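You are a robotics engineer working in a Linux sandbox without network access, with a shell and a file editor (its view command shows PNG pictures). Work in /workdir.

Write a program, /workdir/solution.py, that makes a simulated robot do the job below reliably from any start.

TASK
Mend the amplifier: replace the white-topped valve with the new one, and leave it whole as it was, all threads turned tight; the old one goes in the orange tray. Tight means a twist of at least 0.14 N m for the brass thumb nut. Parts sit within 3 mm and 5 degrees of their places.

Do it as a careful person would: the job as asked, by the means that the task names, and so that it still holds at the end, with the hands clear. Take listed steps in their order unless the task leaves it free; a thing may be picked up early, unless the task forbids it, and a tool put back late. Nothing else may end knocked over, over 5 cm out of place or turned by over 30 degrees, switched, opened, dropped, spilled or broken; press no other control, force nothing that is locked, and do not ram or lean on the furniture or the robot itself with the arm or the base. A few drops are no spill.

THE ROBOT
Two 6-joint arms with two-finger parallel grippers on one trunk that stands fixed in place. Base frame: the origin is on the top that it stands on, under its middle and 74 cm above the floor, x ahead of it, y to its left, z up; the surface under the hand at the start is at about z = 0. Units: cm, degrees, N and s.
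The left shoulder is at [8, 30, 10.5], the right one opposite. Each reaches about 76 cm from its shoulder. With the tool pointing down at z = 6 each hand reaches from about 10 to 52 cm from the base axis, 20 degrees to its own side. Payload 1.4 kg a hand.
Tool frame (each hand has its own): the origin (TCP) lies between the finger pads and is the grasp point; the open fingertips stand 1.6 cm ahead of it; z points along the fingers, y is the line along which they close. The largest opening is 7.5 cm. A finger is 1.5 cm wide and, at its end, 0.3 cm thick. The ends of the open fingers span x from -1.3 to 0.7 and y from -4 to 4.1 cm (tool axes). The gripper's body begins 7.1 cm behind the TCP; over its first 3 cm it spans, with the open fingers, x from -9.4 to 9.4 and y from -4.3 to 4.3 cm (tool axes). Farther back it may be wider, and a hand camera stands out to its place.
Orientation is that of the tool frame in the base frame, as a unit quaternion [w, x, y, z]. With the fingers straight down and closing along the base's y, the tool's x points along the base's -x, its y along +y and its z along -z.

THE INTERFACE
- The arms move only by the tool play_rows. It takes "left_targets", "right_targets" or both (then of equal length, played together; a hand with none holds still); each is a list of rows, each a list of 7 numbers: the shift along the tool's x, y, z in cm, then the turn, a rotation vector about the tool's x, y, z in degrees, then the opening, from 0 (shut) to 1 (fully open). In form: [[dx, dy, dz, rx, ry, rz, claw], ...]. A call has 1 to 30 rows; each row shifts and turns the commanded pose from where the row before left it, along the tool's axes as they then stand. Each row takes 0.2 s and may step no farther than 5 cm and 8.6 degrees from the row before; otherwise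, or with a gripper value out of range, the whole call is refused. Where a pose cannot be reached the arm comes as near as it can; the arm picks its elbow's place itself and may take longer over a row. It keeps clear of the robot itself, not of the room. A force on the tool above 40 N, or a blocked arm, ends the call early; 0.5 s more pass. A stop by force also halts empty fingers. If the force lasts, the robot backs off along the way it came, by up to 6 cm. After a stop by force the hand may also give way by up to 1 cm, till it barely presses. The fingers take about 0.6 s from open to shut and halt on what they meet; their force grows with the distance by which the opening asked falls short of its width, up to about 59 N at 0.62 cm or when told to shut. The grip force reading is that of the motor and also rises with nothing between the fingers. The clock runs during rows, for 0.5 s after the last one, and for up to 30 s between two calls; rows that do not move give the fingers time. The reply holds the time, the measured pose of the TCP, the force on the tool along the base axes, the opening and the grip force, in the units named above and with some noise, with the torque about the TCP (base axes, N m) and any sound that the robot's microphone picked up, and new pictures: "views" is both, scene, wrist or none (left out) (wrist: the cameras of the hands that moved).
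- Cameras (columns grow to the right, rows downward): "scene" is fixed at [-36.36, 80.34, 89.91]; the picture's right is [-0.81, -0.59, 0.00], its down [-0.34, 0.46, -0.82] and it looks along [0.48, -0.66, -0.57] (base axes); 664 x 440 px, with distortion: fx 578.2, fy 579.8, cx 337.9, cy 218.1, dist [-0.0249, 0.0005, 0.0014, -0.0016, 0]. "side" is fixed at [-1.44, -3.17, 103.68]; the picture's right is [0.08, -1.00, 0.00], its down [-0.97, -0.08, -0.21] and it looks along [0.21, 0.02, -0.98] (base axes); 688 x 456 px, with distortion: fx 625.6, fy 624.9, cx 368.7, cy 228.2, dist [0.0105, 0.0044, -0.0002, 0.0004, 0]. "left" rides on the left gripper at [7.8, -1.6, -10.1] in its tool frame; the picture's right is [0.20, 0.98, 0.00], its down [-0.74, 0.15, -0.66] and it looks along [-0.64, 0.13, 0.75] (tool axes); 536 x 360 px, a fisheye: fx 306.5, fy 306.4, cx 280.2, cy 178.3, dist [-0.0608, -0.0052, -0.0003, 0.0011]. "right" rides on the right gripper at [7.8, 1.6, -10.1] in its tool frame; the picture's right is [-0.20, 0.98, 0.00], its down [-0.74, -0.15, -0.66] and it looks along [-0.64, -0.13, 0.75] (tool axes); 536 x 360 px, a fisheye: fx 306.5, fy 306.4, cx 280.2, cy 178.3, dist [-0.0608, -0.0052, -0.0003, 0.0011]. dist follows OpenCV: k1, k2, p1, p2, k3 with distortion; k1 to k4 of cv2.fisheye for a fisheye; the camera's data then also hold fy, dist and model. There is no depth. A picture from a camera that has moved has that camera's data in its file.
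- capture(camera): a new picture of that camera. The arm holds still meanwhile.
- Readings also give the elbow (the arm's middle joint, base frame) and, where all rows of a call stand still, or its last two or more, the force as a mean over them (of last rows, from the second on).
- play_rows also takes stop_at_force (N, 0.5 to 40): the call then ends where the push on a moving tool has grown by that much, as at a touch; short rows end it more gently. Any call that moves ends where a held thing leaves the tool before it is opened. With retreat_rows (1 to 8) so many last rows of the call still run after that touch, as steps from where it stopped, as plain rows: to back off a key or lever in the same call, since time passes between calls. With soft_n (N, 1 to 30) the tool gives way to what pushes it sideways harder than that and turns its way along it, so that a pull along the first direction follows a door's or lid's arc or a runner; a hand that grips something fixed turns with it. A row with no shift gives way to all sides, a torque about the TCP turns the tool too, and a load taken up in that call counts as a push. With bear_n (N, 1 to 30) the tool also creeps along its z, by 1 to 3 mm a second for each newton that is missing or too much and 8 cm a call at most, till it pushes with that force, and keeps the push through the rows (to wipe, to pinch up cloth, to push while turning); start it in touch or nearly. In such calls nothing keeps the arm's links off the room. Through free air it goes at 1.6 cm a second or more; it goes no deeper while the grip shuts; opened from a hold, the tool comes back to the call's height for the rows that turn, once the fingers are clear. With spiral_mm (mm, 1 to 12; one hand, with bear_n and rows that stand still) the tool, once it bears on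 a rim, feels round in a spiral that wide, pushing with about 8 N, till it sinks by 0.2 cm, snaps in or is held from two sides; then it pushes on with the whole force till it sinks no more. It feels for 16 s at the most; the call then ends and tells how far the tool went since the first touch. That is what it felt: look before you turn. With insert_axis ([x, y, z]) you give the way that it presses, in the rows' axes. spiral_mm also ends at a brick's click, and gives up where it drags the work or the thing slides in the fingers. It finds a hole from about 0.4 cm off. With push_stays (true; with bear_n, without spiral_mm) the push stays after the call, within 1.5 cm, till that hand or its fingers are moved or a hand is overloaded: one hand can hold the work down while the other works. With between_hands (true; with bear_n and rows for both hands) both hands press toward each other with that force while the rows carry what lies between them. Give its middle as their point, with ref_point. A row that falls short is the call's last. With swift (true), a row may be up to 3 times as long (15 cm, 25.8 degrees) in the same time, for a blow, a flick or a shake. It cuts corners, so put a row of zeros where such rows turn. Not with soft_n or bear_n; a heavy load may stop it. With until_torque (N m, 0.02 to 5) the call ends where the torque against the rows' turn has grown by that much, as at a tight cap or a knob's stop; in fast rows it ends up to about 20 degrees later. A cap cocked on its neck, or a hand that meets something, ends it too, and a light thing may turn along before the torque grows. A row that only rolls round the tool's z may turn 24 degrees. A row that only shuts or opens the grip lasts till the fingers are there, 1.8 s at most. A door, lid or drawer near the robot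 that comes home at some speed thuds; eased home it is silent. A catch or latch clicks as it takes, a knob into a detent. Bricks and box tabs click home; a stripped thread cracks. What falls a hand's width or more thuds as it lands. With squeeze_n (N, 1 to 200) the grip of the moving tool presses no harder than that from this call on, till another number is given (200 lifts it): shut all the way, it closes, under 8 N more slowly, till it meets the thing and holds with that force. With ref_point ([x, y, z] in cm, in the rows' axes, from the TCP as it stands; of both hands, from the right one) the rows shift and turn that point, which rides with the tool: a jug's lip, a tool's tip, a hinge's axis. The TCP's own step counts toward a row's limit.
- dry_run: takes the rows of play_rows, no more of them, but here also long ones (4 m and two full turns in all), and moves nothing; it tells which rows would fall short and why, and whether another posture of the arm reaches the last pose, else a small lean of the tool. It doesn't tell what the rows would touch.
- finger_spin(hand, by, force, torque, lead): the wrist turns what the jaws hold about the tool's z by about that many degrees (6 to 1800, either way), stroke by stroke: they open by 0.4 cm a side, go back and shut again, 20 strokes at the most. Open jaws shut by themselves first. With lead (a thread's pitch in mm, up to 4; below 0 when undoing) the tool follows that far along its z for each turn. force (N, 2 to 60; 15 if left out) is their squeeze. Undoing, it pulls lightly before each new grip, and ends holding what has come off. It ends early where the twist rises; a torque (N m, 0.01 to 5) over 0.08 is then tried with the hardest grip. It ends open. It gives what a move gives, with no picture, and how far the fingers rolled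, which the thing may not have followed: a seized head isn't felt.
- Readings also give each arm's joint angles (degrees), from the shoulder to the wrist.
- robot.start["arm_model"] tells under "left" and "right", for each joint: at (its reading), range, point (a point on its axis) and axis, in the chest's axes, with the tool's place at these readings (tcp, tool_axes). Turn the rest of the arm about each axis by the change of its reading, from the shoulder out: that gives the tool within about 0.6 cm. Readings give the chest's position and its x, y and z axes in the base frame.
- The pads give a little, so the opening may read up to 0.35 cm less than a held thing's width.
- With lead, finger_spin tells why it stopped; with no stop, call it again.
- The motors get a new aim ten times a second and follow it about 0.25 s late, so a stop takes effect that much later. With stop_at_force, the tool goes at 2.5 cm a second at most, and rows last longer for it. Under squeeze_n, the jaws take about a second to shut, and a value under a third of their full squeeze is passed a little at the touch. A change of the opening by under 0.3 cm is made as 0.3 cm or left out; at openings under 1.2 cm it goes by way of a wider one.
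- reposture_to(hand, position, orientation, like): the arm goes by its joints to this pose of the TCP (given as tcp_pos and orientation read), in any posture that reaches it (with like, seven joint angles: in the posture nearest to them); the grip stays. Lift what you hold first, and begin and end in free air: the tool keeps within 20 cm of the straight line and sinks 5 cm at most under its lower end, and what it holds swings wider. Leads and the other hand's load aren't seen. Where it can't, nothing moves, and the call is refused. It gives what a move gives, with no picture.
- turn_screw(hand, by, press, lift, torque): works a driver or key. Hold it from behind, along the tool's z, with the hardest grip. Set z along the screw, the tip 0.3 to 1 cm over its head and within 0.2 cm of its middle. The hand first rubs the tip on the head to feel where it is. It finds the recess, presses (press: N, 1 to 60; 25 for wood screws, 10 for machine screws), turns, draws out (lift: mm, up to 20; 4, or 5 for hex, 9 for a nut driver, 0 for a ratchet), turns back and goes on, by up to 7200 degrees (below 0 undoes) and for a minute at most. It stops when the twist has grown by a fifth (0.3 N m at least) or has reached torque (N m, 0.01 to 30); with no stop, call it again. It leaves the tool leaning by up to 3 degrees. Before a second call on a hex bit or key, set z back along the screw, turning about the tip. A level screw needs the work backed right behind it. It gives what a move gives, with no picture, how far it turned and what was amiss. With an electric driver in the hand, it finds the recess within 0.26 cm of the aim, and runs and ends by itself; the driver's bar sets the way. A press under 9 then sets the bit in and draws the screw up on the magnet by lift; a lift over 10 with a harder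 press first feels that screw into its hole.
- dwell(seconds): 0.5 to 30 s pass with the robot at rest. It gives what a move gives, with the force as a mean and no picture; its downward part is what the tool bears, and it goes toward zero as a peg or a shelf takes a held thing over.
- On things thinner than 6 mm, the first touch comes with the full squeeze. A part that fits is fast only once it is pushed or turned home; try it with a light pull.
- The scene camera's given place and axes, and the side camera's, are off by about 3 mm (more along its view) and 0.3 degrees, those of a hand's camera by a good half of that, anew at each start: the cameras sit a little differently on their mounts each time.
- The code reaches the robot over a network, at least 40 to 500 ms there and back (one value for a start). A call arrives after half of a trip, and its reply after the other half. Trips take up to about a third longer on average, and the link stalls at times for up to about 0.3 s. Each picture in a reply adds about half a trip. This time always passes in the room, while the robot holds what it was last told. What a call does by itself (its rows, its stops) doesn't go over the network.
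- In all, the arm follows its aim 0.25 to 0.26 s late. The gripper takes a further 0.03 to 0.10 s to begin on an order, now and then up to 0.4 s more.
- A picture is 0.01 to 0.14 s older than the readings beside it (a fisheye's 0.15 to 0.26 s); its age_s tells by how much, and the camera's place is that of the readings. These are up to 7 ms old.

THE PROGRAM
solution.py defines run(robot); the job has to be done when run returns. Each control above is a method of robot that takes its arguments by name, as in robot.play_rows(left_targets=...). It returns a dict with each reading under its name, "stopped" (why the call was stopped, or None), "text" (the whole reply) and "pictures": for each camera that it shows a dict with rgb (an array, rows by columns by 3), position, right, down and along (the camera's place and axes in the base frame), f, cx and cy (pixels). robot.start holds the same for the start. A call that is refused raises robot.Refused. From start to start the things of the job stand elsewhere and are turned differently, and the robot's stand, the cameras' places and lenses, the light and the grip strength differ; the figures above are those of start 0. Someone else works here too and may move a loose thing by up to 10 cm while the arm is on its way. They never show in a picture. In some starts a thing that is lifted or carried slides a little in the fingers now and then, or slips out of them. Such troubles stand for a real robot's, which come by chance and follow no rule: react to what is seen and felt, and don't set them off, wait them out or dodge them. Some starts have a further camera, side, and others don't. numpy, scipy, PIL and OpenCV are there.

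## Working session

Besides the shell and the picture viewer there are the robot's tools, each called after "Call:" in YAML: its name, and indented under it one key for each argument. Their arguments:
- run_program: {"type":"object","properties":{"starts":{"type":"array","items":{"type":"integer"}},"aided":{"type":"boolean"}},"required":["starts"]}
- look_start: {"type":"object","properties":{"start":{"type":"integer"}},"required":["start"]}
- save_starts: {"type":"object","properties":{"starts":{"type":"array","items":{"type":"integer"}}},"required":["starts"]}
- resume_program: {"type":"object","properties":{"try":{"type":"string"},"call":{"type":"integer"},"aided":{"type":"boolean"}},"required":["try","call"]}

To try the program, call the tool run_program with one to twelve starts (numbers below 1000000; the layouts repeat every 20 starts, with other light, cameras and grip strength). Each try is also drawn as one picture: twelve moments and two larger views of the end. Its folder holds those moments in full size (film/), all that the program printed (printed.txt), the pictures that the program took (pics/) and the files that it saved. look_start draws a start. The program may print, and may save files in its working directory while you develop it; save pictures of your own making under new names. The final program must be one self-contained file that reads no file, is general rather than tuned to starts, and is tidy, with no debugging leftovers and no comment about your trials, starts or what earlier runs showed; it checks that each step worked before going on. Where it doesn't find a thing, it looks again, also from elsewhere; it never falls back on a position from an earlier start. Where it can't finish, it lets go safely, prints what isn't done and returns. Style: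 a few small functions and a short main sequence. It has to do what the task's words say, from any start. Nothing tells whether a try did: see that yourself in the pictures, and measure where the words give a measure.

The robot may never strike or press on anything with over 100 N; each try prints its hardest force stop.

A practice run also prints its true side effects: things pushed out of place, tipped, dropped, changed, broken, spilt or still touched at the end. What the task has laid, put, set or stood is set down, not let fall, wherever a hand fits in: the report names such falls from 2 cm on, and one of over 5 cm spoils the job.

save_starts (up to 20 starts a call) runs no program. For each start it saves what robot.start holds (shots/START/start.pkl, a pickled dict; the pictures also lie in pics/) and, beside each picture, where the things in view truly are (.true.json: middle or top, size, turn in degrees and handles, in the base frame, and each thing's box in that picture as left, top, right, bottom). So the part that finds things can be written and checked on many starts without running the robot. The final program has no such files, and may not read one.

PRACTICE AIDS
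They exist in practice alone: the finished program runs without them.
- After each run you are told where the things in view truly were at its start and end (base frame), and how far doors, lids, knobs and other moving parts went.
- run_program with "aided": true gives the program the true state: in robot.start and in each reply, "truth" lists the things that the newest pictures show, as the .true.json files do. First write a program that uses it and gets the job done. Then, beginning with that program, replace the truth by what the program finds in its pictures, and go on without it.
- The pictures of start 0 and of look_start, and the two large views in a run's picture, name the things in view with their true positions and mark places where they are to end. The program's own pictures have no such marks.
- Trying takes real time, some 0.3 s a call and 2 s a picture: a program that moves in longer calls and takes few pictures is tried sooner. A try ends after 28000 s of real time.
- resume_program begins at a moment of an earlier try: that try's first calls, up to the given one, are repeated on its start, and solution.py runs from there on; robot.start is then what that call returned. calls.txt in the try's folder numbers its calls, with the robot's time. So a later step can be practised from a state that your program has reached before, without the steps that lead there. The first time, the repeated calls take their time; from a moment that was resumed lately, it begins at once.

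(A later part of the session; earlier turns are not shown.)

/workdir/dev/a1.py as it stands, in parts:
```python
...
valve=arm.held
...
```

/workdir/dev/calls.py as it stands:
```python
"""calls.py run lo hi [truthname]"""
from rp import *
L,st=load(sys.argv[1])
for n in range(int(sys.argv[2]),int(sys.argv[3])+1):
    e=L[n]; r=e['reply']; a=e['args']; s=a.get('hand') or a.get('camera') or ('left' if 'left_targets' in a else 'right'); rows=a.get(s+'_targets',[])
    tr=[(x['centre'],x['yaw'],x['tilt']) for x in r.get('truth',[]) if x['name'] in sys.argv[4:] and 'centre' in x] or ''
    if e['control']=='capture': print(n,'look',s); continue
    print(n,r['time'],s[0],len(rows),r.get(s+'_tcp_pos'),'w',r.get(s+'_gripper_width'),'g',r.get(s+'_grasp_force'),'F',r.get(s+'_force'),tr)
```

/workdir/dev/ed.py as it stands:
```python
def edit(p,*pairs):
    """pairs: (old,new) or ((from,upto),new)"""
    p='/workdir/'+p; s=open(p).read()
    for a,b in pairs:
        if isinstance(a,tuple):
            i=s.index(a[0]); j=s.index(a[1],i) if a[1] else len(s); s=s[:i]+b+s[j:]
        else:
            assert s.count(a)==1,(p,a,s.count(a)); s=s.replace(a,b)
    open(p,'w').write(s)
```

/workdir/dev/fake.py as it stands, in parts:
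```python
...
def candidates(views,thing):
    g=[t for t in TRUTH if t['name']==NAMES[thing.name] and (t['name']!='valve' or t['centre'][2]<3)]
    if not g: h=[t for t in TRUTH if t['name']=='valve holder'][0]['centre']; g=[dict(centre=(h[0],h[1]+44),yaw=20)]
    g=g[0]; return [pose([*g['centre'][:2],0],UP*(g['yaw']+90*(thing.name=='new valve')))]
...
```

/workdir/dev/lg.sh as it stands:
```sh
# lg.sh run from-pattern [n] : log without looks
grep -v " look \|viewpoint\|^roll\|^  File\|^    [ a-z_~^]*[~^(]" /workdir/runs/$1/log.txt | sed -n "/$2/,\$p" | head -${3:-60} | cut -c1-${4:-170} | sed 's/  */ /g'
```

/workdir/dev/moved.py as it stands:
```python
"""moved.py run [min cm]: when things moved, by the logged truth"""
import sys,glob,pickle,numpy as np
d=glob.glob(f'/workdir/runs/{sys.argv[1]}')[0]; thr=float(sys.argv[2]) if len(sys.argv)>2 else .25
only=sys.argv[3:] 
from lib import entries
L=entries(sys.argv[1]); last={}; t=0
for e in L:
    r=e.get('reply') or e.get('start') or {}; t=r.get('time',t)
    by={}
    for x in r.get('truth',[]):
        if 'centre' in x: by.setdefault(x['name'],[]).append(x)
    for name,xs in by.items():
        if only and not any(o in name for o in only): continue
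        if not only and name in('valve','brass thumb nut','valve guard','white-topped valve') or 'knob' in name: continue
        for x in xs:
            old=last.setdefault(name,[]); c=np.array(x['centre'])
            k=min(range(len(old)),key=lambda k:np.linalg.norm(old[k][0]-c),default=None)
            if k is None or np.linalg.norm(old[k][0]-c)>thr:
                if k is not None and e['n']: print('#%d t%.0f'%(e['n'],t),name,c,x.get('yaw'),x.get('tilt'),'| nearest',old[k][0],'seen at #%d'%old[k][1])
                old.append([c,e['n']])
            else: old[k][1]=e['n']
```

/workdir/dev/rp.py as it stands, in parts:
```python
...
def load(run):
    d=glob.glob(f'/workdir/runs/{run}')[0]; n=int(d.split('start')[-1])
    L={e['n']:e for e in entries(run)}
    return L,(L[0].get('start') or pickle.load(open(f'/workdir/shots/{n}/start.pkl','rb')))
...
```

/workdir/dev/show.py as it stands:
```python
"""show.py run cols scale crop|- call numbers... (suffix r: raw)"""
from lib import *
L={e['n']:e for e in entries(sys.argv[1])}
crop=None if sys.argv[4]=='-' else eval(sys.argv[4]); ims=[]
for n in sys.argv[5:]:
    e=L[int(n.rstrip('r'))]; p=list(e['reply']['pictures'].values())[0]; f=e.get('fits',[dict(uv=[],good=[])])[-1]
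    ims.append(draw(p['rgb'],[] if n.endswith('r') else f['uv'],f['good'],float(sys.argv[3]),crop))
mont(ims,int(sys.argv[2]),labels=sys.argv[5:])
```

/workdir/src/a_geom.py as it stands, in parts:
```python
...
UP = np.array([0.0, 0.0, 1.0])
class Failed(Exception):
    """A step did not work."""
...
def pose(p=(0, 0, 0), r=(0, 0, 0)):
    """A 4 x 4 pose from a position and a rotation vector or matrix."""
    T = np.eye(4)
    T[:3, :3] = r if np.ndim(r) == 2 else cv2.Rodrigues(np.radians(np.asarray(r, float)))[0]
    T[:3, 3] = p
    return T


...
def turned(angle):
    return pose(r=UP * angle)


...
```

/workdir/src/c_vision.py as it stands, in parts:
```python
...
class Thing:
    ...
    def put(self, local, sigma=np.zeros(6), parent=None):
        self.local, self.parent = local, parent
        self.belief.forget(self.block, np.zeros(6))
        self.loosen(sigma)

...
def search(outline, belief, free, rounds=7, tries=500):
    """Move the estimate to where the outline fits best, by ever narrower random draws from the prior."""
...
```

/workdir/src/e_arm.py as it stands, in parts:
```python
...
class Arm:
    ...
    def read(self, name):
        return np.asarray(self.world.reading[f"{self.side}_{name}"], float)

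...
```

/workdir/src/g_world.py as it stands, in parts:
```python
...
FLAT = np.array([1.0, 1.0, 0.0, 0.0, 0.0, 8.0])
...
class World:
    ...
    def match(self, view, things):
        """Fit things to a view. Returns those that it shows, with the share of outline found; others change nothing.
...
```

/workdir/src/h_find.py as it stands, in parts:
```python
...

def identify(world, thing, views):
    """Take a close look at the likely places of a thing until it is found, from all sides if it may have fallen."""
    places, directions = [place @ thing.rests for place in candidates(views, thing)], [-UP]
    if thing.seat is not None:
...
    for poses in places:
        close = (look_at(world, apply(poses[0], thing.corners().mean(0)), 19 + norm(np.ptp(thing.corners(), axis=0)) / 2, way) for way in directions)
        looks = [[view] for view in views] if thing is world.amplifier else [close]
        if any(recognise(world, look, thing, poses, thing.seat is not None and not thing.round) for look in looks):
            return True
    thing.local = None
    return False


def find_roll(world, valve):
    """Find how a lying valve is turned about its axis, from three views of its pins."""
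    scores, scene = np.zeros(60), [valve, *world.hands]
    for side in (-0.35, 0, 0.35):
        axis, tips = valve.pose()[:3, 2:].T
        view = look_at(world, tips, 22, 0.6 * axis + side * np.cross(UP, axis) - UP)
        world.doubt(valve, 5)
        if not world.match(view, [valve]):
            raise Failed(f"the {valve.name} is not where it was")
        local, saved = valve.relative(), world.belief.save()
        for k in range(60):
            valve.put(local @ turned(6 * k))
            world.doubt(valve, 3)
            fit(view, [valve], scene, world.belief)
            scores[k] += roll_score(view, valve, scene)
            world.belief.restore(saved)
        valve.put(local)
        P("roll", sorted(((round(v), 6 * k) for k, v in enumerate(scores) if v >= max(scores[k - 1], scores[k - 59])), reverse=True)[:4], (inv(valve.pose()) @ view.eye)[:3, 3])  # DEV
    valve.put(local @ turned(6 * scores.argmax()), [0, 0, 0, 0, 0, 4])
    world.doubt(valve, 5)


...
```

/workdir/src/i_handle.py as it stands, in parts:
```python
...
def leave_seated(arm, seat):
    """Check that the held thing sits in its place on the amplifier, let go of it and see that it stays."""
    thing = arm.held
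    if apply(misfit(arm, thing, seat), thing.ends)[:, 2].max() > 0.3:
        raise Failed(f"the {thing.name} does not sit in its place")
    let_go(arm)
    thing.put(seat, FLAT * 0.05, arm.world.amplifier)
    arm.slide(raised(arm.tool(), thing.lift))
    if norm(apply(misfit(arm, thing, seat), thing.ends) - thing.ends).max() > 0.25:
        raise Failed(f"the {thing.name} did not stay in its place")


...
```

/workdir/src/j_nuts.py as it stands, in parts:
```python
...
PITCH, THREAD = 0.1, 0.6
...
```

```bash
cd /workdir/dev; for s in 29 22 27 30; do echo == $s; python3 moved.py 022_start$s 0.4 valve | grep -v "guard\|white\|knob" | head -3 | cut -c1-130; done; python3 moved.py 022_start29 0.4 guard | head -12 | cut -c1-130; bash lg.sh 022_start29 'plug_in 0' 14 150; python3 show.py 022_start31 2 2 "(150,60,420,260)" 772 772r
```

```text
== 29
#473 t1060 valve [ 27.  -11.8   4.2] -110.0 91 | nearest [ 27.  -11.9   1.5] seen at #472
#476 t1071 valve [27.9 -1.9 32.8] -161.0 70 | nearest [15.7  0.6  8.8] seen at #475
#492 t1105 valve [14.4  5.3 12.2] -75.0 1 | nearest [15.7  0.6  8.8] seen at #491
== 22
#739 t1179 valve [ 39.3 -19.1   1.5] -27.0 91 | nearest [ 36.3 -20.    1.5] seen at #738
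#778 t1268 valve [ 39.4 -19.2   4.8] -30.0 91 | nearest [ 39.3 -19.1   1.5] seen at #777
#780 t1276 valve [29.3 17.9 15.3] 39.0 77 | nearest [13.4 -1.1  8.8] seen at #780
== 27
#321 t628 valve [ 38.4 -14.7   1.5] 20.0 91 | nearest [41.7 -9.7  1.5] seen at #320
#355 t712 valve [ 38.6 -14.6   4.5] 20.0 91 | nearest [ 38.4 -14.7   1.5] seen at #354
#357 t720 valve [ 41.8 -12.6  15.4] -175.0 56 | nearest [ 38.6 -14.6   4.5] seen at #356
== 30
#361 t773 valve [31.5 -2.6  4.3] -68.0 91 | nearest [31.4 -2.6  1.5] seen at #360
#363 t781 valve [31.4 11.8  5.4] 83.0 82 | nearest [31.5 -2.6  4.3] seen at #362
#365 t783 valve [31.5 11.8  2.5] 83.0 81 | nearest [31.4 11.8  5.4] seen at #364
#356 t720 valve guard [14.5  5.3 17.4] -76.0 0 | nearest [14.5  5.5 14.1] seen at #355
#358 t728 valve guard [45.9 28.7 15.3] -42.0 21 | nearest [14.5  5.5 14.1] seen at #355
#359 t730 valve guard [42.9 29.4  3.3] -48.0 0 | nearest [45.9 28.7 15.3] seen at #358
#361 t733 valve guard [43.1 29.2  1.5] -48.0 0 | nearest [42.9 29.4  3.3] seen at #360
#364 t737 valve guard [43.3 29.   0.7] -47.0 0 | nearest [43.1 29.2  1.5] seen at #363
#552 t1189 valve guard [43.3 29.1  3.1] -47.0 2 | nearest [42.9 29.4  3.3] seen at #360
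#554 t1197 valve guard [14.9  5.8 18.2] -77.0 2 | nearest [14.5  5.3 17.4] seen at #357
#557 t1200 valve guard [14.5  5.5 15.7] -76.0 1 | nearest [14.5  5.5 14.1] seen at #355
#565 t1210 valve guard [14.4  5.5 14.7] -75.0 0 | nearest [14.5  5.5 14.1] seen at #355
===== plug_in 0 t 808.9 call 403
candidates guard [(0.79, 43.5, 29.5, 310), (0.78, 43.5, 30.0, 130), (0.68, 46.0, 43.5, 0), (0.64, 43.0, -23.5, 0)]
recognise guard [ 0.92 0.56 0.87 0.87 0.87 0.87 0.87 0.87 0.77 -0.38 0.63 0.66 -0.6 -0.54] [43.2 29.59 1.4 ] lean 0
recognise guard [ 0.91 0.56 0.85 0.85 0.85 0.85 0.85 0.85 0.79 -0.2 0.75 0.76 -0.32 -0.49] [43.17 29.51 1.4 ] lean 0
recognise guard [ 0.93 0.63 0.87 0.87 0.87 0.87 0.87 0.87 0.77 0.78 0.74 0.78 -0.62 -0.56] [43.16 29.53 1.4 ] lean 0
MISHAP the new valve is not where it was [('plug_in', 1716), ('bring', 1425), ('find_roll', 1177)]
===== plug_in 1 t 881.4 call 421
candidates amplifier [(0.55, 17.5, 6.5, 280), (0.38, 25.0, 7.0, 90), (0.37, 35.0, -40.0, 190), (0.37, 45.5, -18.0, 0)]
recognise amplifier [0.52] [14.38 5.58 -0. ] lean 0
candidates guard [(0.84, 43.0, 29.5, 310), (0.84, 43.5, 29.5, 130), (0.67, 46.0, 15.0, 180), (0.66, 46.5, 43.5, 0)]
recognise guard [ 0.9 0.57 0.84 0.84 0.84 0.84 0.84 0.84 -0.21 0.67 -0.35 -0.38 -0.6 -0.65] [43.12 29.45 1.4 ] lean 0
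recognise guard [ 0.89 0.59 0.83 0.83 0.83 0.83 0.83 0.83 -0.19 0.74 -0.18 -0.19 -0.59 -0.62] [43.13 29.39 1.4 ] lean 0
recognise guard [ 0.92 0.66 0.86 0.86 0.86 0.86 0.86 0.86 0.78 0.76 0.68 0.78 -0.49 -0.56] [43.16 29.38 1.4 ] lean 0
candidates new valve [(0.4, 27.0, -11.5, 340), (0.29, 28.0, -14.5, 60), (0.29, 59.0, 25.5, 350)]
```

View /workdir/v/z.png

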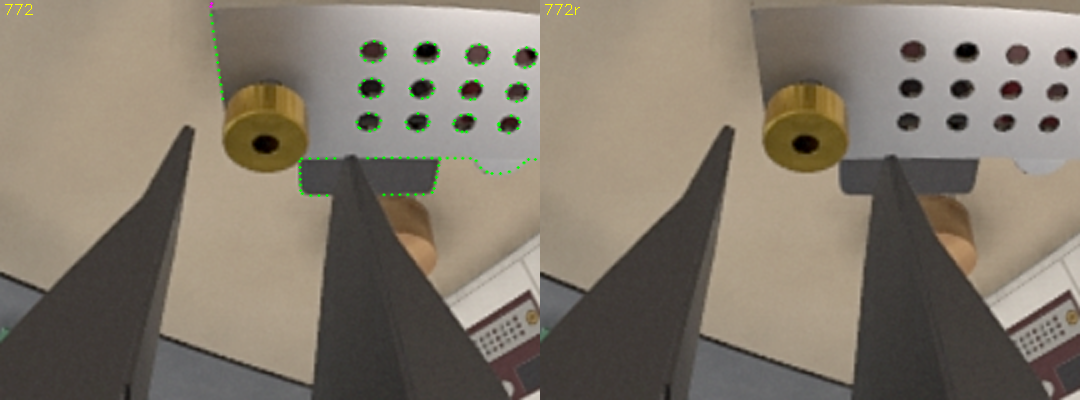

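```bash
cd /workdir/dev; python3 calls.py 022_start31 752 773 "brass thumb nut" | cut -c1-170 | grep -v look; sed -n '/#75[0-9] look/,/#80[0-9] look/p' ../runs/022_start31/log.txt | grep -v "viewpoint" | sed 's/valve [0-9./]*//g' | cut -c1-120 | head -48
```

```text
753 1423.6 l 2 [16.55, 2.71, 18.66] w 1.98 g 26.7 F [-0.8, 3.8, -3.6] [([32.2, 14.4, 15.5], 117.0, 0), ([16.6, 2.6, 17.2], -23.0, 2)]
754 1424.8 l 1 [16.75, 2.37, 18.77] w 1.98 g 27.4 F [-1.3, 0.1, -1.0] [([32.2, 14.4, 15.5], 117.0, 0), ([16.8, 2.3, 17.3], -23.0, 2)]
755 1425.8 l 1 [16.89, 2.55, 18.58] w 1.98 g 26.8 F [-2.2, 2.8, -2.5] [([32.2, 14.4, 15.5], 117.0, 0), ([16.8, 2.5, 17.2], -23.0, 1)]
756 1426.9 l 1 [16.88, 2.5, 18.58] w 1.98 g 26.7 F [-0.9, 0.5, 0.0] [([32.2, 14.4, 15.5], 117.0, 0), ([16.9, 2.4, 17.2], -23.0, 1)]
757 1427.9 l 1 [16.86, 2.54, 18.47] w 1.98 g 27.2 F [0.8, -1.8, 3.7] [([32.2, 14.4, 15.5], 117.0, 0), ([16.9, 2.5, 17.1], -23.0, 1)]
758 1428.9 l 1 [16.95, 2.54, 18.46] w 1.98 g 27.4 F [0.1, -2.1, 1.5] [([32.2, 14.4, 15.5], 117.0, 0), ([16.9, 2.5, 17.0], -23.0, 1)]
759 1429.9 l 1 [16.83, 2.45, 18.45] w 1.98 g 26.7 F [-0.2, 0.1, 0.0] [([32.2, 14.4, 15.5], 117.0, 0), ([17.0, 2.4, 17.0], -23.0, 1)]
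760 1431.0 l 1 [17.0, 2.46, 18.49] w 1.98 g 26.6 F [-2.5, 4.4, -4.6] [([32.2, 14.4, 15.5], 117.0, 0), ([17.0, 2.4, 17.1], -23.0, 1)]
761 1432.0 l 1 [16.87, 2.33, 18.46] w 1.98 g 26.3 F [2.3, -3.1, 3.4] [([32.2, 14.4, 15.5], 117.0, 0), ([17.0, 2.3, 17.0], -23.0, 1)]
763 1434.2 l 1 [16.87, 2.35, 18.47] w 1.98 g 26.9 F [1.2, -3.7, 1.5] [([32.2, 14.4, 15.5], 117.0, 0), ([17.0, 2.3, 17.0], -23.0, 1)]
764 1435.2 l 1 [16.78, 2.5, 18.37] w 1.98 g 26.5 F [2.3, -7.7, 5.5] [([32.2, 14.4, 15.5], 117.0, 0), ([16.9, 2.5, 16.9], -23.0, 1)]
765 1436.4 l 1 [16.82, 2.41, 18.51] w 1.98 g 26.6 F [0.7, 1.9, -3.2] [([32.2, 14.4, 15.5], 117.0, 0), ([16.9, 2.4, 17.1], -23.0, 1)]
767 1440.2 l 9 [16.9, 2.48, 17.6] w 1.98 g 27.5 F [1.3, -5.5, 5.3] [([32.2, 14.4, 15.5], 117.0, 0), ([16.9, 2.4, 16.1], -22.0, 0)]
770 1444.5 l 1 [16.86, 2.45, 17.6] w 3.47 g 0.1 F [-0.6, -0.7, 0.7] [([32.2, 14.4, 15.5], 117.0, 0), ([16.9, 2.4, 16.1], -22.0, 0)]
771 1446.1 l 4 [16.89, 2.62, 19.58] w 3.47 g 0.2 F [-1.9, 4.4, -3.9] [([32.2, 14.4, 15.5], 117.0, 0), ([16.9, 2.4, 16.1], -22.0, 0)]
773 1449.5 l 5 [17.01, 2.79, 22.18] w 3.47 g 0.0 F [-1.0, 0.3, -0.4] [([32.2, 14.4, 15.5], 117.0, 0), ([16.9, 2.4, 16.1], -22.0, 0)]
  #750 look le ampli 0.77/234 guard 0.95/397 nut 0.00/0    nut 0.65/43
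  #750 look le ampli 0.77/234 guard 0.95/397 nut 0.00/0    nut 0.67/43
   misfit [ 0.02 -0.04 -0.03] [-0.02  0.   -0.07] [ 1.3 -1.3 -1.6]
  #752 look le ampli 0.75/241 guard 0.96/398 nut 0.00/0    nut 0.60/43
  #752 look le ampli 0.75/241 guard 0.96/398 nut 0.00/0    nut 0.60/43
   misfit [ 0.09 -0.18  0.59] [ 0.85 -0.61  0.05] [ 1.8 -4.5  8.6]
 lowered thumb nut 5 0.59
  #762 look le ampli 0.82/226 guard 0.94/395 nut 0.00/0    nut 0.63/43
  #762 look le ampli 0.82/226 guard 0.94/395 nut 0.00/0    nut 0.65/43
   misfit [ 0.05  0.11 -0.01] [-0.04  0.08 -0.05] [ 2.3 -3.1  3.4]
  #766 look le ampli 0.81/228 guard 0.94/397 nut 0.00/0    nut 0.65/43
  #766 look le ampli 0.81/228 guard 0.94/397 nut 0.00/0    nut 0.63/43
   misfit [0.06 0.   0.01] [0.11 0.03 0.1 ] [ 0.7  1.9 -3.2]
  #768 look le ampli 0.75/239 guard 0.96/399 nut 0.00/0    nut 0.67/43
  #768 look le ampli 0.75/239 guard 0.96/401 nut 0.00/0    nut 0.72/43
   misfit [0.02 0.17 0.  ] [ 0.26 -0.1   0.09] [ 1.3 -5.5  5.3]
 lowered thumb nut 6 0.0
  #769 look le ampli 0.75/240 guard 0.95/400 nut 0.00/0    nut 0.63/43
  #769 look le ampli 0.75/240 guard 0.96/401 nut 0.00/0    nut 0.65/43
   misfit [ 0.03  0.17 -0.  ] [ 0.19 -0.06  0.1 ] [ 1.3 -5.5  5.3]
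  #772 look le ampli 0.84/220 guard 0.96/387 nut 0.00/0 nut 0.42/50   
  #772 look le ampli 0.83/222 guard 0.96/386 nut 0.00/0   
  #772 look le ampli 0.84/220 guard 0.96/387 nut 0.00/0 nut 0.42/50   
  #772 look le ampli 0.83/222 guard 0.96/386 nut 0.00/0   
MISHAP the thumb nut is not where it was [('put_nut_on', 1741), ('leave_seated', 1544), ('misfit', 1505), ('confirm', 10
===== put_nut_on 1 t 1446.1 call 772
candidates amplifier [(0.46, 26.5, 6.0, 220), (0.38, 27.0, 1.0, 10), (0.37, 55.5, -15.5, 350), (0.37, 52.0, -39.5, 160)]
recognise amplifier [0.48] [24.75  8.22 -0.  ] lean 0
  #779 look sc ampli 0.50/358
  #781 look le ampli 0.92/188 guard 0.95/301 nut 0.00/0 nut 0.34/35   
  #781 look le ampli 0.92/188 guard 0.94/301 nut 0.00/0   
  #784 look ri ampli 0.65/270 guard 0.90/315 nut 0.96/23 nut 0.66/32   
  #787 look le ampli 0.83/216 guard 0.96/400 nut 0.00/0 nut 0.43/49   
  #787 look le ampli 0.83/216 guard 0.96/400 nut 0.00/0 nut 0.41/49   
  #787 look le ampli 0.84/216 guard 0.96/400 nut 0.00/0   
  #790 look le ampli 0.85/239 guard 0.96/409 nut 0.00/0 nut 0.47/53   
  #790 look le ampli 0.85/239 guard 0.96/409 nut 0.00/0 nut 0.45/53   
  #795 look le ampli 0.82/290 guard 0.78/139 nut 0.00/0 nut 0.32/53   
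  #795 look le ampli 0.80/299 guard 0.79/144 nut 0.00/0   
  #795 look le ampli 0.82/289 guard 0.80/137 nut 0.00/0 nut 0.45/53   
stroke left 20 h 0.67 t 1497.2
  #802 look le ampli 0.87/301 guard 0.82/142 nut 0.00/0 nut 0.43/53   
```

```bash
cd /workdir/dev; grep -A3 "candidates new valve" ../runs/022_start29/log.txt | head -4 | cut -c1-150; grep -h -m1 "recognise new valve" ../runs/02[012]_*/log.txt | cut -c20-34 | tr '\n' ' '; python3 show.py 022_start30 2 1 - 323r 320; cp ../v/z.png ../v/y.png; python3 show.py 022_start29 2 1 - 418 $(grep -A3 "candidates new valve" ../runs/022_start29/log.txt | grep -m1 -o "#[0-9]*" | tr -d '#'); python3 -c "
import cv2,numpy as np
cv2.imwrite('../v/z.png',np.vstack([cv2.imread('../v/y.png'),cv2.imread('../v/z.png')]))"
```

```text
candidates new valve [(0.39, 27.0, -12.5, 340), (0.31, 28.5, -15.0, 60), (0.29, 40.5, 47.5, 70), (0.29, 40.5, 47.5, 250)]
  viewpoint right [ 26.02 -12.14   1.38] 4.0
recognise new valve [0.47 0.49] [ 31.16 -13.57   1.47] lean 90
  #51 look ri valve 0.55/53
 [0.71 0.41]  [0.72 0.43]  [0.78 0.35]  [0.75 0.38]  [0.8  0.37]  [0.74 0.34]  [0.75 0.41]  [0.77 0.41]  [0.71 0.45]  [0.73 0.41]  [0.79 0.37]  [0.69 0.38]  [0.68 0.36]  [0.75 0.4 ]  [0.69 0.31]  [0.79 0.36]  [0.76 0.33]  [0.7  0.38]  [0.85 0.32]  [0.78 0.34]  [0.66 0.28]  [0.7  0.37]  [0.79 0.31]  [0.71 0.4 ]  [0.73 0.37] [   [0.32 0.4 ] [   [0.59 0.36] [   [0.64 0.44] [   [0.81 0.38] [   [0.74 0.37] [   [0.74 0.36] [3  [0.47 0.49] [   [0.6  0.48] [2  [0.69 0.43] [   [0.61 0.37] [   [0.66 0.39] [3 
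```

View /workdir/v/z.png

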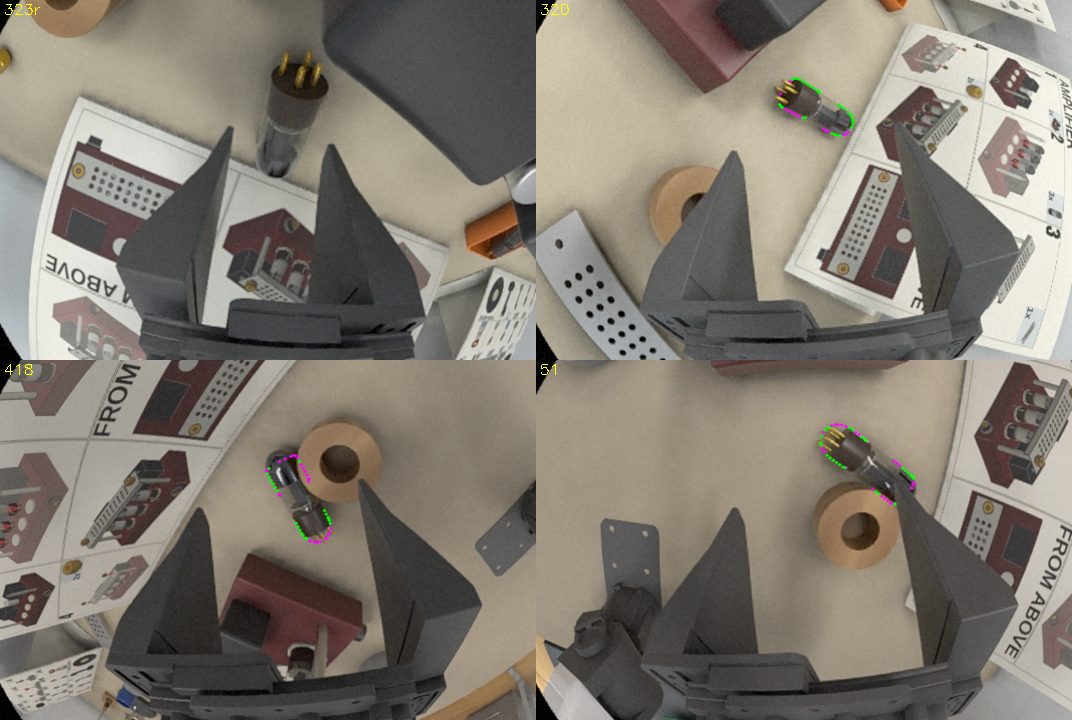

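```bash
cd /workdir/dev; python3 - <<'E'
from ed import edit
edit('src/h_find.py',
(("def identify","    for poses in places:"),'''def identify(world, thing, views):
    """Take close looks at the likely places of a thing until it is found. One that was handled may also lie askew or on its seat."""
    places, directions, handled = [place @ thing.rests for place in candidates(views, thing)], [-UP], thing.seat is not None
    if handled:
        places.append(world.amplifier.pose() @ thing.seat @ [pose(), pose(UP * THREAD), *thing.rests])
    if handled or thing.keyed:
        directions = [turned(yaw)[:3, 0] * 0.8 - UP for yaw in world.rng.uniform(0, 360) + np.arange(3) * 120]
'''),
("poses, thing.seat is not None and not thing.round)","poses, handled and not thing.round)"),
("""    valve.put(local @ turned(6 * scores.argmax())""","""    if scores.max() < 0:
        raise Failed(f"the pins of the {valve.name} are not to be seen")
    valve.put(local @ turned(6 * scores.argmax())"""))
E
sed -n '/^def identify/,/^def find_roll/p' ../src/h_find.py; python3 - <<'E'
import re,glob,numpy as np
for f in sorted(glob.glob('/workdir/runs/02[012]_*/log.txt')):
    t=open(f).read()
    s=[float(a) for l in t.split('\n') if ' look ' in l for a,n in re.findall(r'nut (\S+)/(\d+)',l) if int(n)>=38]
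    lo=[re.findall(r'lowered %s (\d)'%n,t) for n in('thumb nut','new valve','guard')]
    r=[re.match(r'roll \[\((-?\d+), \d+\), \((-?\d+)',l).groups() for l in t.split('\n') if re.match(r'roll \[\((-?\d+), \d+\), \((-?\d+)',l)][2::3]
    if s: print(f[14:25],np.percentile(s,[2,10,50]).round(2),[''.join(x) for x in lo],' '.join('/'.join(x) for x in r))
E
python3 show.py 022_start31 3 4 "(230,95,320,175)" 766 790 802 766r 790r 802r
```

```text
def identify(world, thing, views):
    """Take close looks at the likely places of a thing until it is found. One that was handled may also lie askew or on its seat."""
    places, directions, handled = [place @ thing.rests for place in candidates(views, thing)], [-UP], thing.seat is not None
    if handled:
        places.append(world.amplifier.pose() @ thing.seat @ [pose(), pose(UP * THREAD), *thing.rests])
    if handled or thing.keyed:
        directions = [turned(yaw)[:3, 0] * 0.8 - UP for yaw in world.rng.uniform(0, 360) + np.arange(3) * 120]
    for poses in places:
        close = (look_at(world, apply(poses[0], thing.corners().mean(0)), 19 + norm(np.ptp(thing.corners(), axis=0)) / 2, way) for way in directions)
        looks = [[view] for view in views] if thing is world.amplifier else [close]
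        if any(recognise(world, look, thing, poses, handled and not thing.round) for look in looks):
            return True
    thing.local = None
    return False


def find_roll(world, valve):
020_start10 [0.57 0.62 0.75] ['00', '0', '0'] 99/12
020_start14 [0.7  0.74 0.85] ['', '', ''] 
020_start15 [0.63 0.7  0.78] ['00', '0', '0'] 427/207 321/222
020_start17 [0.67 0.74 0.82] ['010', '0', '0'] 259/44
020_start18 [0.67 0.73 0.82] ['00', '0', '0'] 246/158
020_start19 [0.6  0.68 0.8 ] ['00', '0', '0'] 385/213
020_start23 [0.66 0.77 0.85] ['00', '0', '0'] 285/147
020_start24 [0.64 0.74 0.87] ['00', '0', '0'] 339/218
020_start26 [0.56 0.59 0.79] ['010', '0', '0'] 300/183
020_start29 [0.69 0.75 0.89] ['0101', '0', '0'] 290/107 384/219
020_start32 [0.59 0.67 0.81] ['001', '0', '0'] 149/-26 -65/-150 271/143
020_start33 [0.6  0.7  0.86] ['', '0', ''] 350/281
021_start14 [0.51 0.6  0.76] ['00', '0', '0'] 252/126
021_start17 [0.64 0.72 0.82] ['00', '0', '0'] 225/31
021_start20 [0.7  0.78 0.83] ['', '', ''] 
021_start21 [0.68 0.73 0.81] ['', '', ''] 
021_start22 [0.66 0.76 0.85] ['', '0123456780', ''] 335/224 409/329
021_start23 [0.7  0.77 0.83] ['', '0', ''] 316/177
021_start25 [0.67 0.73 0.82] ['0', '0', '0'] 362/208
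021_start27 [0.54 0.65 0.78] ['', '0', ''] 362/191
021_start28 [0.67 0.73 0.82] ['', '', ''] 
021_start30 [0.47 0.57 0.78] ['00', '0', '0'] 252/14 517/429
021_start31 [0.79 0.82 0.89] ['', '', ''] 
021_start33 [0.64 0.72 0.83] ['0', '0', '0'] 320/268
022_start15 [0.51 0.66 0.8 ] ['00', '0', '0'] 262/107
022_start19 [0.38 0.56 0.79] ['00', '0', '0'] 391/270
022_start20 [0.74 0.79 0.85] ['', '', ''] 
022_start22 [0.66 0.74 0.83] ['0012', '0123', '0'] 375/266 354/203
022_start23 [0.64 0.75 0.83] ['00', '0', '0'] 386/145
022_start25 [0.64 0.69 0.82] ['00', '0', '0123456780'] 372/241
022_start27 [0.55 0.69 0.8 ] ['00', '0', '0'] 333/156 357/219
022_start29 [0.67 0.75 0.86] ['00', '012', '0'] 217/153
022_start30 [0.58 0.64 0.79] ['00', '0', '0'] 249/79 268/129 175/94 320/221
022_start31 [0.42 0.62 0.75] ['00123456', '0', '0'] 454/221
022_start33 [0.63 0.7  0.8 ] ['00', '0', '0'] 363/313
022_start34 [0.68 0.73 0.83] ['00', '0', '0'] 300/150 -4/-49
```

View /workdir/v/z.png

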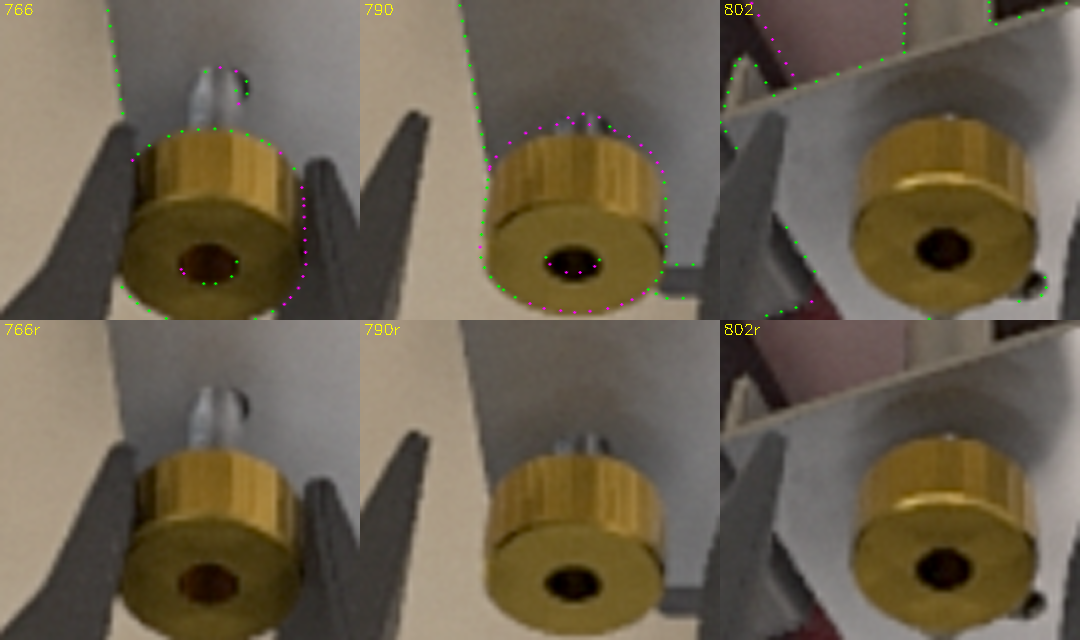

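```bash
cd /workdir/dev; python3 - <<'E'
from ed import edit
edit('src/i_handle.py',("thing.put(seat, FLAT * 0.05,","thing.put(seat, FLAT * 0.1,"))
E
bash lg.sh 022_start25 'put_guard_on 0' 48 150 | grep -v "candidates\|recognise"; python3 calls.py 022_start25 385 425 "valve guard" | grep -v look | cut -c1-130 | tail -22
```

```text
===== put_guard_on 0 t 779.0 call 388
direct guard -2.36 right [0.45 0. 0.36] tilt 15 [22.65 -6.41 14.8 ] lean 0
direct guard -0.35 right [0.43 0. 0.54] tilt 15 [22.65 -6.41 14.8 ] lean 0
 misfit [ 0.02 -0.01 -0. ] [ 0.11 -0.07 0.05] [-1.5 -1.7 -4. ]
 misfit [-0.18 0.17 1.13] [0.76 1.48 0.16] [2.5 3.1 5.3]
 lowered guard 0 1.39
 misfit [0.03 0.08 0.04] [ 0.05 -0.08 -0.14] [ 0.2 -1. -1.9]
 misfit [ 0.01 -0.07 -0.06] [-0.14 -0.12 0.1 ] [-0.4 0.4 0.3]
 misfit [-0.05 -0.03 -0.06] [-0.11 0.15 0.26] [1.4 4.2 2.3]
 misfit [-0.18 0.03 1.16] [0.66 1.22 0.17] [1.8 2.6 5.2]
 lowered guard 1 1.37
 misfit [ 0.07 -0. 0.03] [ 0.03 -0.08 -0.09] [-0.6 -2.8 -3.7]
 misfit [-0.12 0.01 1.2 ] [ 0.82 0.94 -0. ] [3.5 2.1 5.3]
 lowered guard 2 1.35
 misfit [-0.1 -0.08 -0.01] [-0.06 0.23 -0.02] [-2.6 -1.1 -2.1]
 misfit [-0.03 -0.01 -0.01] [ 0.22 0.07 -0.02] [-3.1 -1.1 -3.1]
 misfit [-0.1 0.15 1.17] [ 0.71 1.22 -0.02] [1.8 2.9 5.9]
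 lowered guard 3 1.38
 misfit [ 0.04 0.07 -0.03] [-0.04 0.08 -0.08] [-2.4 -2.8 -4. ]
 misfit [ 0.01 0.04 -0.02] [ 0.15 0.04 -0.14] [-0.7 -3.5 -3.9]
 misfit [-0.34 0.02 1.16] [0.69 1.35 0.24] [2.2 2.8 5.3]
 lowered guard 4 1.39
 misfit [-0.05 -0.03 0.02] [-0.13 0.1 0.07] [0.7 2.7 0.8]
 misfit [0. 0.02 1.17] [0.93 1.34 0.12] [0.6 2.5 3.8]
 lowered guard 5 1.4
 misfit [ 0.01 -0. 0.07] [0.3 0.37 0. ] [-6.4 -5.3 -7.5]
 misfit [-0.15 0.39 0.92] [ 0.47 3.05 -0.11] [3.4 3.8 7.1]
 lowered guard 6 1.43
 misfit [0.1 0.01 0.01] [-0.04 0.21 -0.1 ] [-1.2 -3.8 -4.5]
 misfit [-0.02 -0. -0.01] [-0.13 -0.13 0.09] [1. 3.3 1.8]
 misfit [-0.19 -0.07 1.16] [0.57 1.39 0.04] [1.3 3.5 5.4]
 lowered guard 7 1.4
 misfit [ 0.05 0.05 -0.05] [ 0.07 -0.15 -0.09] [5.2 4.7 3.8]
 misfit [ 0.01 -0.01 -0.03] [-0.03 0.01 -0.23] [ 1.6 0.5 -2.7]
 misfit [0.11 0.12 1.16] [ 0.76 1.23 -0.13] [2.7 1.8 6. ]
 lowered guard 8 1.37
direct guard 12.83 right [0.36 0. 0.6 ] tilt 10 [ 31.62 -24.26 1.4 ] lean 0
MISHAP the guard does not go in [('put_guard_on', 1730), ('lower_onto', 1533)]
===== put_guard_on 1 t 913.8 call 489
direct guard -2.23 right [0.45 0. 0.36] tilt 15 [22.65 -6.39 14.8 ] lean 0
direct guard -0.35 right [0.46 0. 0.36] tilt 15 [22.65 -6.39 14.8 ] lean 0
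396 792.0 r 1 [26.54, -23.61, 2.01] w 6.61 g 0.1 F [1.0, -0.4, 1.4] [([32.5, -23.2, 0.7], -174.0, 0)]
397 793.7 r 1 [26.57, -23.59, 2.01] w 5.17 g 53.5 F [1.4, -1.2, 3.6] [([32.5, -23.2, 0.7], -174.0, 0)]
398 796.2 r 9 [26.44, -23.74, 5.23] w 5.17 g 54.3 F [-0.6, 0.6, -3.4] [([32.3, -23.2, 3.9], -174.0, 0)]
400 803.8 r 27 [23.01, -6.92, 18.88] w 5.17 g 54.1 F [-1.2, 0.2, 1.2] [([22.3, -1.0, 17.3], -84.0, 1)]
402 806.1 r 3 [22.98, -6.8, 17.18] w 5.17 g 53.4 F [4.3, 5.8, 4.3] [([22.3, -0.9, 15.6], -84.0, 1)]
403 807.1 r 1 [22.81, -6.62, 17.25] w 5.17 g 53.4 F [4.4, 4.6, 4.2] [([22.2, -0.7, 15.7], -84.0, 0)]
404 808.0 r 1 [22.91, -6.74, 17.23] w 5.17 g 53.9 F [2.7, 4.1, 2.7] [([22.2, -0.8, 15.7], -84.0, 0)]
405 808.9 r 1 [22.81, -6.68, 17.25] w 5.17 g 53.6 F [0.3, 2.1, 0.3] [([22.2, -0.8, 15.7], -85.0, 0)]
406 810.0 r 1 [22.88, -6.64, 17.32] w 5.17 g 53.7 F [-1.5, -1.7, -4.0] [([22.3, -0.7, 15.8], -84.0, 0)]
408 813.6 r 9 [23.02, -6.45, 16.73] w 5.17 g 54.2 F [2.5, 3.1, 5.3] [([22.4, -0.5, 15.4], -84.0, 2)]
410 815.7 r 2 [23.09, -6.42, 17.19] w 5.17 g 54.5 F [-3.7, -1.9, -6.0] [([22.4, -0.4, 15.9], -84.0, 2)]
411 816.7 r 1 [22.95, -6.61, 17.36] w 5.17 g 54.0 F [0.0, -4.3, -4.5] [([22.4, -0.7, 15.9], -84.0, 1)]
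412 817.6 r 1 [22.95, -6.59, 17.34] w 5.17 g 53.6 F [-1.0, -4.3, -3.8] [([22.4, -0.7, 15.9], -85.0, 0)]
413 818.6 r 1 [22.9, -6.6, 17.33] w 5.17 g 53.9 F [0.2, -1.0, -1.9] [([22.4, -0.7, 15.9], -85.0, 0)]
415 820.7 r 1 [22.79, -6.6, 17.24] w 5.17 g 54.2 F [-0.4, 0.4, 0.3] [([22.2, -0.7, 15.7], -84.0, 0)]
417 822.7 r 1 [22.81, -6.62, 17.24] w 5.17 g 54.2 F [-1.3, -1.1, -4.8] [([22.2, -0.7, 15.7], -84.0, 0)]
418 823.7 r 1 [22.94, -6.51, 17.47] w 5.17 g 54.4 F [0.0, 1.6, -1.2] [([22.3, -0.6, 16.0], -84.0, 0)]
419 824.6 r 1 [22.87, -6.57, 17.26] w 5.17 g 54.2 F [1.4, 4.2, 2.3] [([22.2, -0.6, 15.7], -84.0, 0)]
421 828.0 r 8 [22.92, -6.45, 16.78] w 5.17 g 53.8 F [1.8, 2.6, 5.2] [([22.3, -0.5, 15.4], -84.0, 1)]
423 830.2 r 2 [22.87, -6.45, 17.23] w 5.17 g 54.1 F [1.5, 0.2, -0.6] [([22.3, -0.5, 15.8], -84.0, 1)]
424 831.2 r 1 [22.88, -6.72, 17.33] w 5.17 g 54.1 F [-1.5, -2.0, -2.9] [([22.2, -0.7, 15.9], -84.0, 0)]
425 832.1 r 1 [22.8, -6.63, 17.36] w 5.17 g 53.5 F [-0.6, -2.8, -3.7] [([22.3, -0.8, 15.9], -85.0, 0)]
```

```bash
cd /workdir/dev; python3 moved.py 022_start25 0.5 guard | sed -n '4,8p' | cut -c1-130; sed -n '/put_guard_on 0/,/#409 look/p' ../runs/022_start25/log.txt | sed 's/valve [0-9./]*//g' | cut -c1-100; python3 - <<'E'
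import re,glob,numpy as np
for f in sorted(glob.glob('/workdir/runs/02[02]_*/log.txt')):
    d={}
    for l in open(f):
        m=re.search(r'#(\d+) look (le|ri).*guard (\S+)/(\d+)',l)
        if m and int(m[4])>=100: d[int(m[1])]=max(d.get(int(m[1]),(0,)),(float(m[3]),int(m[4])))
    print(f[14:25],len(d),np.median([v[0] for v in d.values()]),[(k,*v) for k,v in sorted(d.items(),key=lambda x:x[1])[:3]])
E
```

```text
#285 t589 valve guard [ 27.  -23.7   0.8] -174.0 0 | nearest [ 26.8 -23.8   1.3] seen at #284
#391 t786 valve guard [ 32.5 -23.2   0.7] -174.0 0 | nearest [ 27.  -23.7   0.8] seen at #390
#398 t796 valve guard [ 32.3 -23.2   3.9] -174.0 0 | nearest [ 32.5 -23.2   0.7] seen at #397
#400 t804 valve guard [22.3 -1.  17.3] -84.0 1 | nearest [23.  -6.1 17.2] seen at #279
#402 t806 valve guard [22.3 -0.9 15.6] -84.0 1 | nearest [22.3 -1.  17.3] seen at #401
===== put_guard_on 0 t 779.0 call 388
direct guard -2.36 right [0.45 0.   0.36] tilt 15 [22.65 -6.41 14.8 ] lean 0
  #392 look ri ampli 0.63/196    guard 0.77/477
  #392 look ri ampli 0.63/196    guard 0.77/477
  #395 look ri ampli 0.60/122    guard 0.68/620
  #395 look ri ampli 0.65/121    guard 0.69/621
  #399 look ri ampli 0.56/209    guard 0.62/643
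  #399 look ri ampli 0.56/209    guard 0.63/643
direct guard -0.35 right [0.43 0.   0.54] tilt 15 [22.65 -6.41 14.8 ] lean 0
  #401 look ri ampli 0.97/75    guard 0.61/634
  #401 look ri ampli 0.97/75    guard 0.62/634
  #407 look ri ampli 0.91/87    guard 0.62/634
  #407 look ri ampli 0.91/87    guard 0.62/634
   misfit [ 0.02 -0.01 -0.  ] [ 0.11 -0.07  0.05] [-1.5 -1.7 -4. ]
  #409 look ri ampli 0.88/89    guard 0.64/632
020_start10 150 0.925 [(423, 0.74, 194), (1101, 0.75, 228), (1121, 0.76, 170)]
020_start14 48 0.94 [(186, 0.84, 271), (297, 0.84, 630), (228, 0.85, 274)]
020_start15 120 0.91 [(476, 0.74, 233), (480, 0.76, 182), (149, 0.79, 229)]
020_start17 111 0.95 [(431, 0.39, 483), (17, 0.66, 252), (718, 0.76, 138)]
020_start18 127 0.93 [(11, 0.58, 192), (454, 0.74, 235), (948, 0.79, 151)]
020_start19 160 0.89 [(1176, 0.71, 196), (745, 0.71, 228), (13, 0.73, 281)]
020_start23 120 0.94 [(10, 0.5, 238), (844, 0.72, 127), (833, 0.75, 122)]
020_start24 142 0.95 [(672, 0.79, 231), (1126, 0.8, 215), (14, 0.83, 287)]
020_start26 101 0.92 [(421, 0.77, 229), (615, 0.8, 200), (587, 0.82, 246)]
020_start29 176 0.93 [(177, 0.78, 143), (97, 0.8, 149), (170, 0.81, 135)]
020_start32 141 0.94 [(10, 0.47, 228), (414, 0.79, 670), (32, 0.83, 105)]
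020_start33 54 0.95 [(471, 0.15, 466), (112, 0.84, 133), (151, 0.84, 142)]
022_start15 104 0.935 [(498, 0.71, 202), (494, 0.73, 206), (492, 0.75, 199)]
022_start19 130 0.91 [(17, 0.56, 125), (14, 0.76, 278), (10, 0.77, 260)]
022_start20 45 0.93 [(18, 0.71, 284), (449, 0.72, 122), (262, 0.76, 110)]
022_start22 186 0.95 [(960, 0.77, 227), (975, 0.78, 214), (966, 0.81, 209)]
022_start23 127 0.94 [(923, 0.77, 124), (935, 0.77, 124), (819, 0.78, 138)]
022_start25 138 0.93 [(10, 0.55, 159), (414, 0.61, 632), (441, 0.62, 626)]
022_start27 99 0.96 [(18, 0.74, 235), (631, 0.79, 163), (638, 0.81, 159)]
022_start29 124 0.93 [(159, 0.73, 142), (172, 0.76, 139), (873, 0.76, 178)]
022_start30 101 0.95 [(668, 0.74, 234), (676, 0.78, 211), (682, 0.82, 219)]
022_start31 128 0.95 [(795, 0.8, 137), (814, 0.81, 147), (826, 0.81, 151)]
022_start33 104 0.95 [(755, 0.73, 150), (767, 0.74, 152), (112, 0.81, 135)]
022_start34 99 0.92 [(17, 0.7, 262), (682, 0.79, 193), (675, 0.79, 211)]
```

```bash
cd /workdir/dev; cat > a8.py <<'E'
import glob,pickle,numpy as np
def ent(d):
    f=open(d+'/log.pkl','rb')
    while 1:
        try: yield pickle.load(f)
        except EOFError: return
for d in sorted(glob.glob('/workdir/runs/02[012]_*')):
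    out=[]
    try:
      for e in ent(d):
        b=[(round(f['res'][f['things'].index(3)][0],2),int(f['res'][f['things'].index(3)][1])) for f in e.get('fits',[]) if 3 in f['things'] and f['state']['things'][3][1] is None]
        if b: out.append((float(max(b)[0]),max(b)[1],e['n']))
    except FileNotFoundError: continue
    if out: print(d[14:],len(out),sorted(out)[:3])
E
python3 a8.py
```

```text
020_start10 5 [(0.88, 330, 315), (0.97, 598, 384), (0.99, 462, 379)]
020_start14 1 [(1.0, 482, 308)]
020_start15 3 [(0.99, 471, 443), (0.99, 497, 303), (0.99, 619, 446)]
020_start17 9 [(0.39, 483, 431), (0.95, 269, 429), (0.96, 489, 406)]
020_start18 3 [(0.99, 482, 393), (0.99, 505, 264), (1.0, 623, 396)]
020_start19 7 [(0.84, 351, 400), (0.88, 344, 353), (0.97, 486, 496)]
020_start23 3 [(0.99, 458, 464), (0.99, 493, 354), (0.99, 601, 468)]
020_start24 3 [(0.96, 624, 426), (0.97, 475, 423), (0.98, 489, 331)]
020_start26 3 [(0.99, 480, 372), (0.99, 490, 277), (0.99, 626, 376)]
020_start29 3 [(0.98, 490, 495), (0.98, 612, 498), (0.99, 453, 362)]
020_start32 3 [(0.98, 508, 571), (0.98, 649, 574), (0.99, 503, 421)]
020_start33 9 [(0.15, 466, 471), (0.87, 389, 547), (0.97, 319, 498)]
021_start14 3 [(0.96, 478, 402), (0.96, 615, 405), (0.97, 481, 302)]
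021_start17 3 [(0.97, 492, 313), (0.97, 611, 449), (0.98, 490, 444)]
021_start22 18 [(0.39, 622, 1212), (0.4, 615, 1195), (0.4, 620, 1142)]
021_start23 3 [(0.99, 609, 476), (1.0, 480, 363), (1.0, 481, 473)]
021_start25 4 [(0.85, 395, 291), (0.99, 479, 283), (0.99, 493, 402)]
021_start27 14 [(0.27, 508, 550), (0.28, 496, 484), (0.28, 498, 515)]
021_start30 3 [(0.98, 526, 455), (0.98, 635, 460), (0.99, 482, 263)]
021_start33 3 [(0.97, 474, 300), (0.98, 475, 411), (0.99, 601, 414)]
022_start15 6 [(0.96, 352, 313), (0.97, 344, 447), (0.97, 499, 449)]
022_start19 13 [(0.84, 333, 599), (0.85, 397, 445), (0.91, 299, 517)]
022_start22 5 [(0.86, 351, 687), (0.92, 394, 729), (0.99, 621, 913)]
022_start23 6 [(0.88, 313, 502), (0.99, 461, 470), (0.99, 481, 504)]
022_start25 7 [(0.69, 621, 395), (0.77, 477, 392), (0.82, 499, 489)]
022_start27 3 [(0.99, 496, 407), (0.99, 629, 410), (1.0, 462, 278)]
022_start29 5 [(0.98, 328, 415), (0.99, 465, 367), (0.99, 491, 545)]
022_start30 6 [(0.97, 395, 480), (0.99, 488, 450), (0.99, 493, 483)]
022_start31 3 [(0.99, 463, 338), (0.99, 493, 451), (0.99, 641, 454)]
022_start33 3 [(0.98, 494, 421), (0.98, 497, 282), (0.98, 627, 425)]
022_start34 3 [(0.99, 493, 305), (1.0, 488, 460), (1.0, 637, 463)]
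```

```bash
cd /workdir/dev; for s in 30 23; do sed -n '/TEST DROP/,/lowered guard/p' ../runs/022_start$s/log.txt | grep "recognise guard\|direct\|handover" | sed 's/  */ /g' | cut -c1-160; done; grep -B1 -A1 "recognise guard" ../runs/021_start22/log.txt | grep -v "^--" | tail -9 | cut -c1-110;  python3 calls.py 021_start22 1211 1211 "valve guard"
```

```text
recognise guard [0.95 0.85 0.89 0.89 0.89 0.89 0.89 0.9 0.76 0.62 0.67 0.69 0.53 0.51] [ 26.23 -29.81 1.4 ] lean 0
recognise guard [0.89 0.84 0.85 0.85 0.85 0.85 0.85 0.85 0.57 0.55 0.58 0.57 0.57 0.48] [ 26.33 -29.71 1.4 ] lean 0
recognise guard [0.92 0.83 0.87 0.86 0.86 0.86 0.87 0.86 0.52 0.51 0.51 0.51 0.5 0.51] [ 26.38 -29.66 1.4 ] lean 0
direct guard -2.22 right [0.45 0. 0.36] tilt 15 [12.97 3.22 14.8 ] lean 0
direct guard -0.36 right [0.41 0. 0.29] tilt 15 [12.97 3.22 14.8 ] lean 0
recognise guard [0.95 0.84 0.89 0.89 0.89 0.88 0.89 0.89 0.57 0.53 0.7 0.7 0.67 0.46] [ 43.89 -33.93 1.4 ] lean 0
recognise guard [0.9 0.8 0.85 0.84 0.84 0.84 0.84 0.84 0.54 0.58 0.53 0.45 0.4 0.43] [ 43.87 -34.04 1.4 ] lean 0
recognise guard [0.88 0.59 0.82 0.82 0.82 0.82 0.82 0.82 0.51 0.51 0.4 0.4 0.35 0.39] [ 43.84 -33.99 1.4 ] lean 0
direct guard -2.14 right [0.45 0. 0.36] tilt 15 [13.03 4.85 14.8 ] lean 0
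direct guard -0.39 right [0.53 0.01 0.34] tilt 15 [13.03 4.85 14.8 ] lean 0
  viewpoint right [ 30.5 -25.    0. ] 4.3
recognise guard [0.69]
  #1173 look ri guard 0.65/330
  viewpoint right [ 30.5 -25.5   0. ] 4.4
recognise guard [0.71]
  #1190 look ri guard 0.66/315
  viewpoint right [ 30.5 -25.5   0. ] 4.2
recognise guard [0.77]
  #1207 look ri guard 0.73/289
1211 1872.2 r 5 [30.43, -25.31, 1.99] w 6.55 g 0.1 F [-1.7, -1.9, 2.7] 
```

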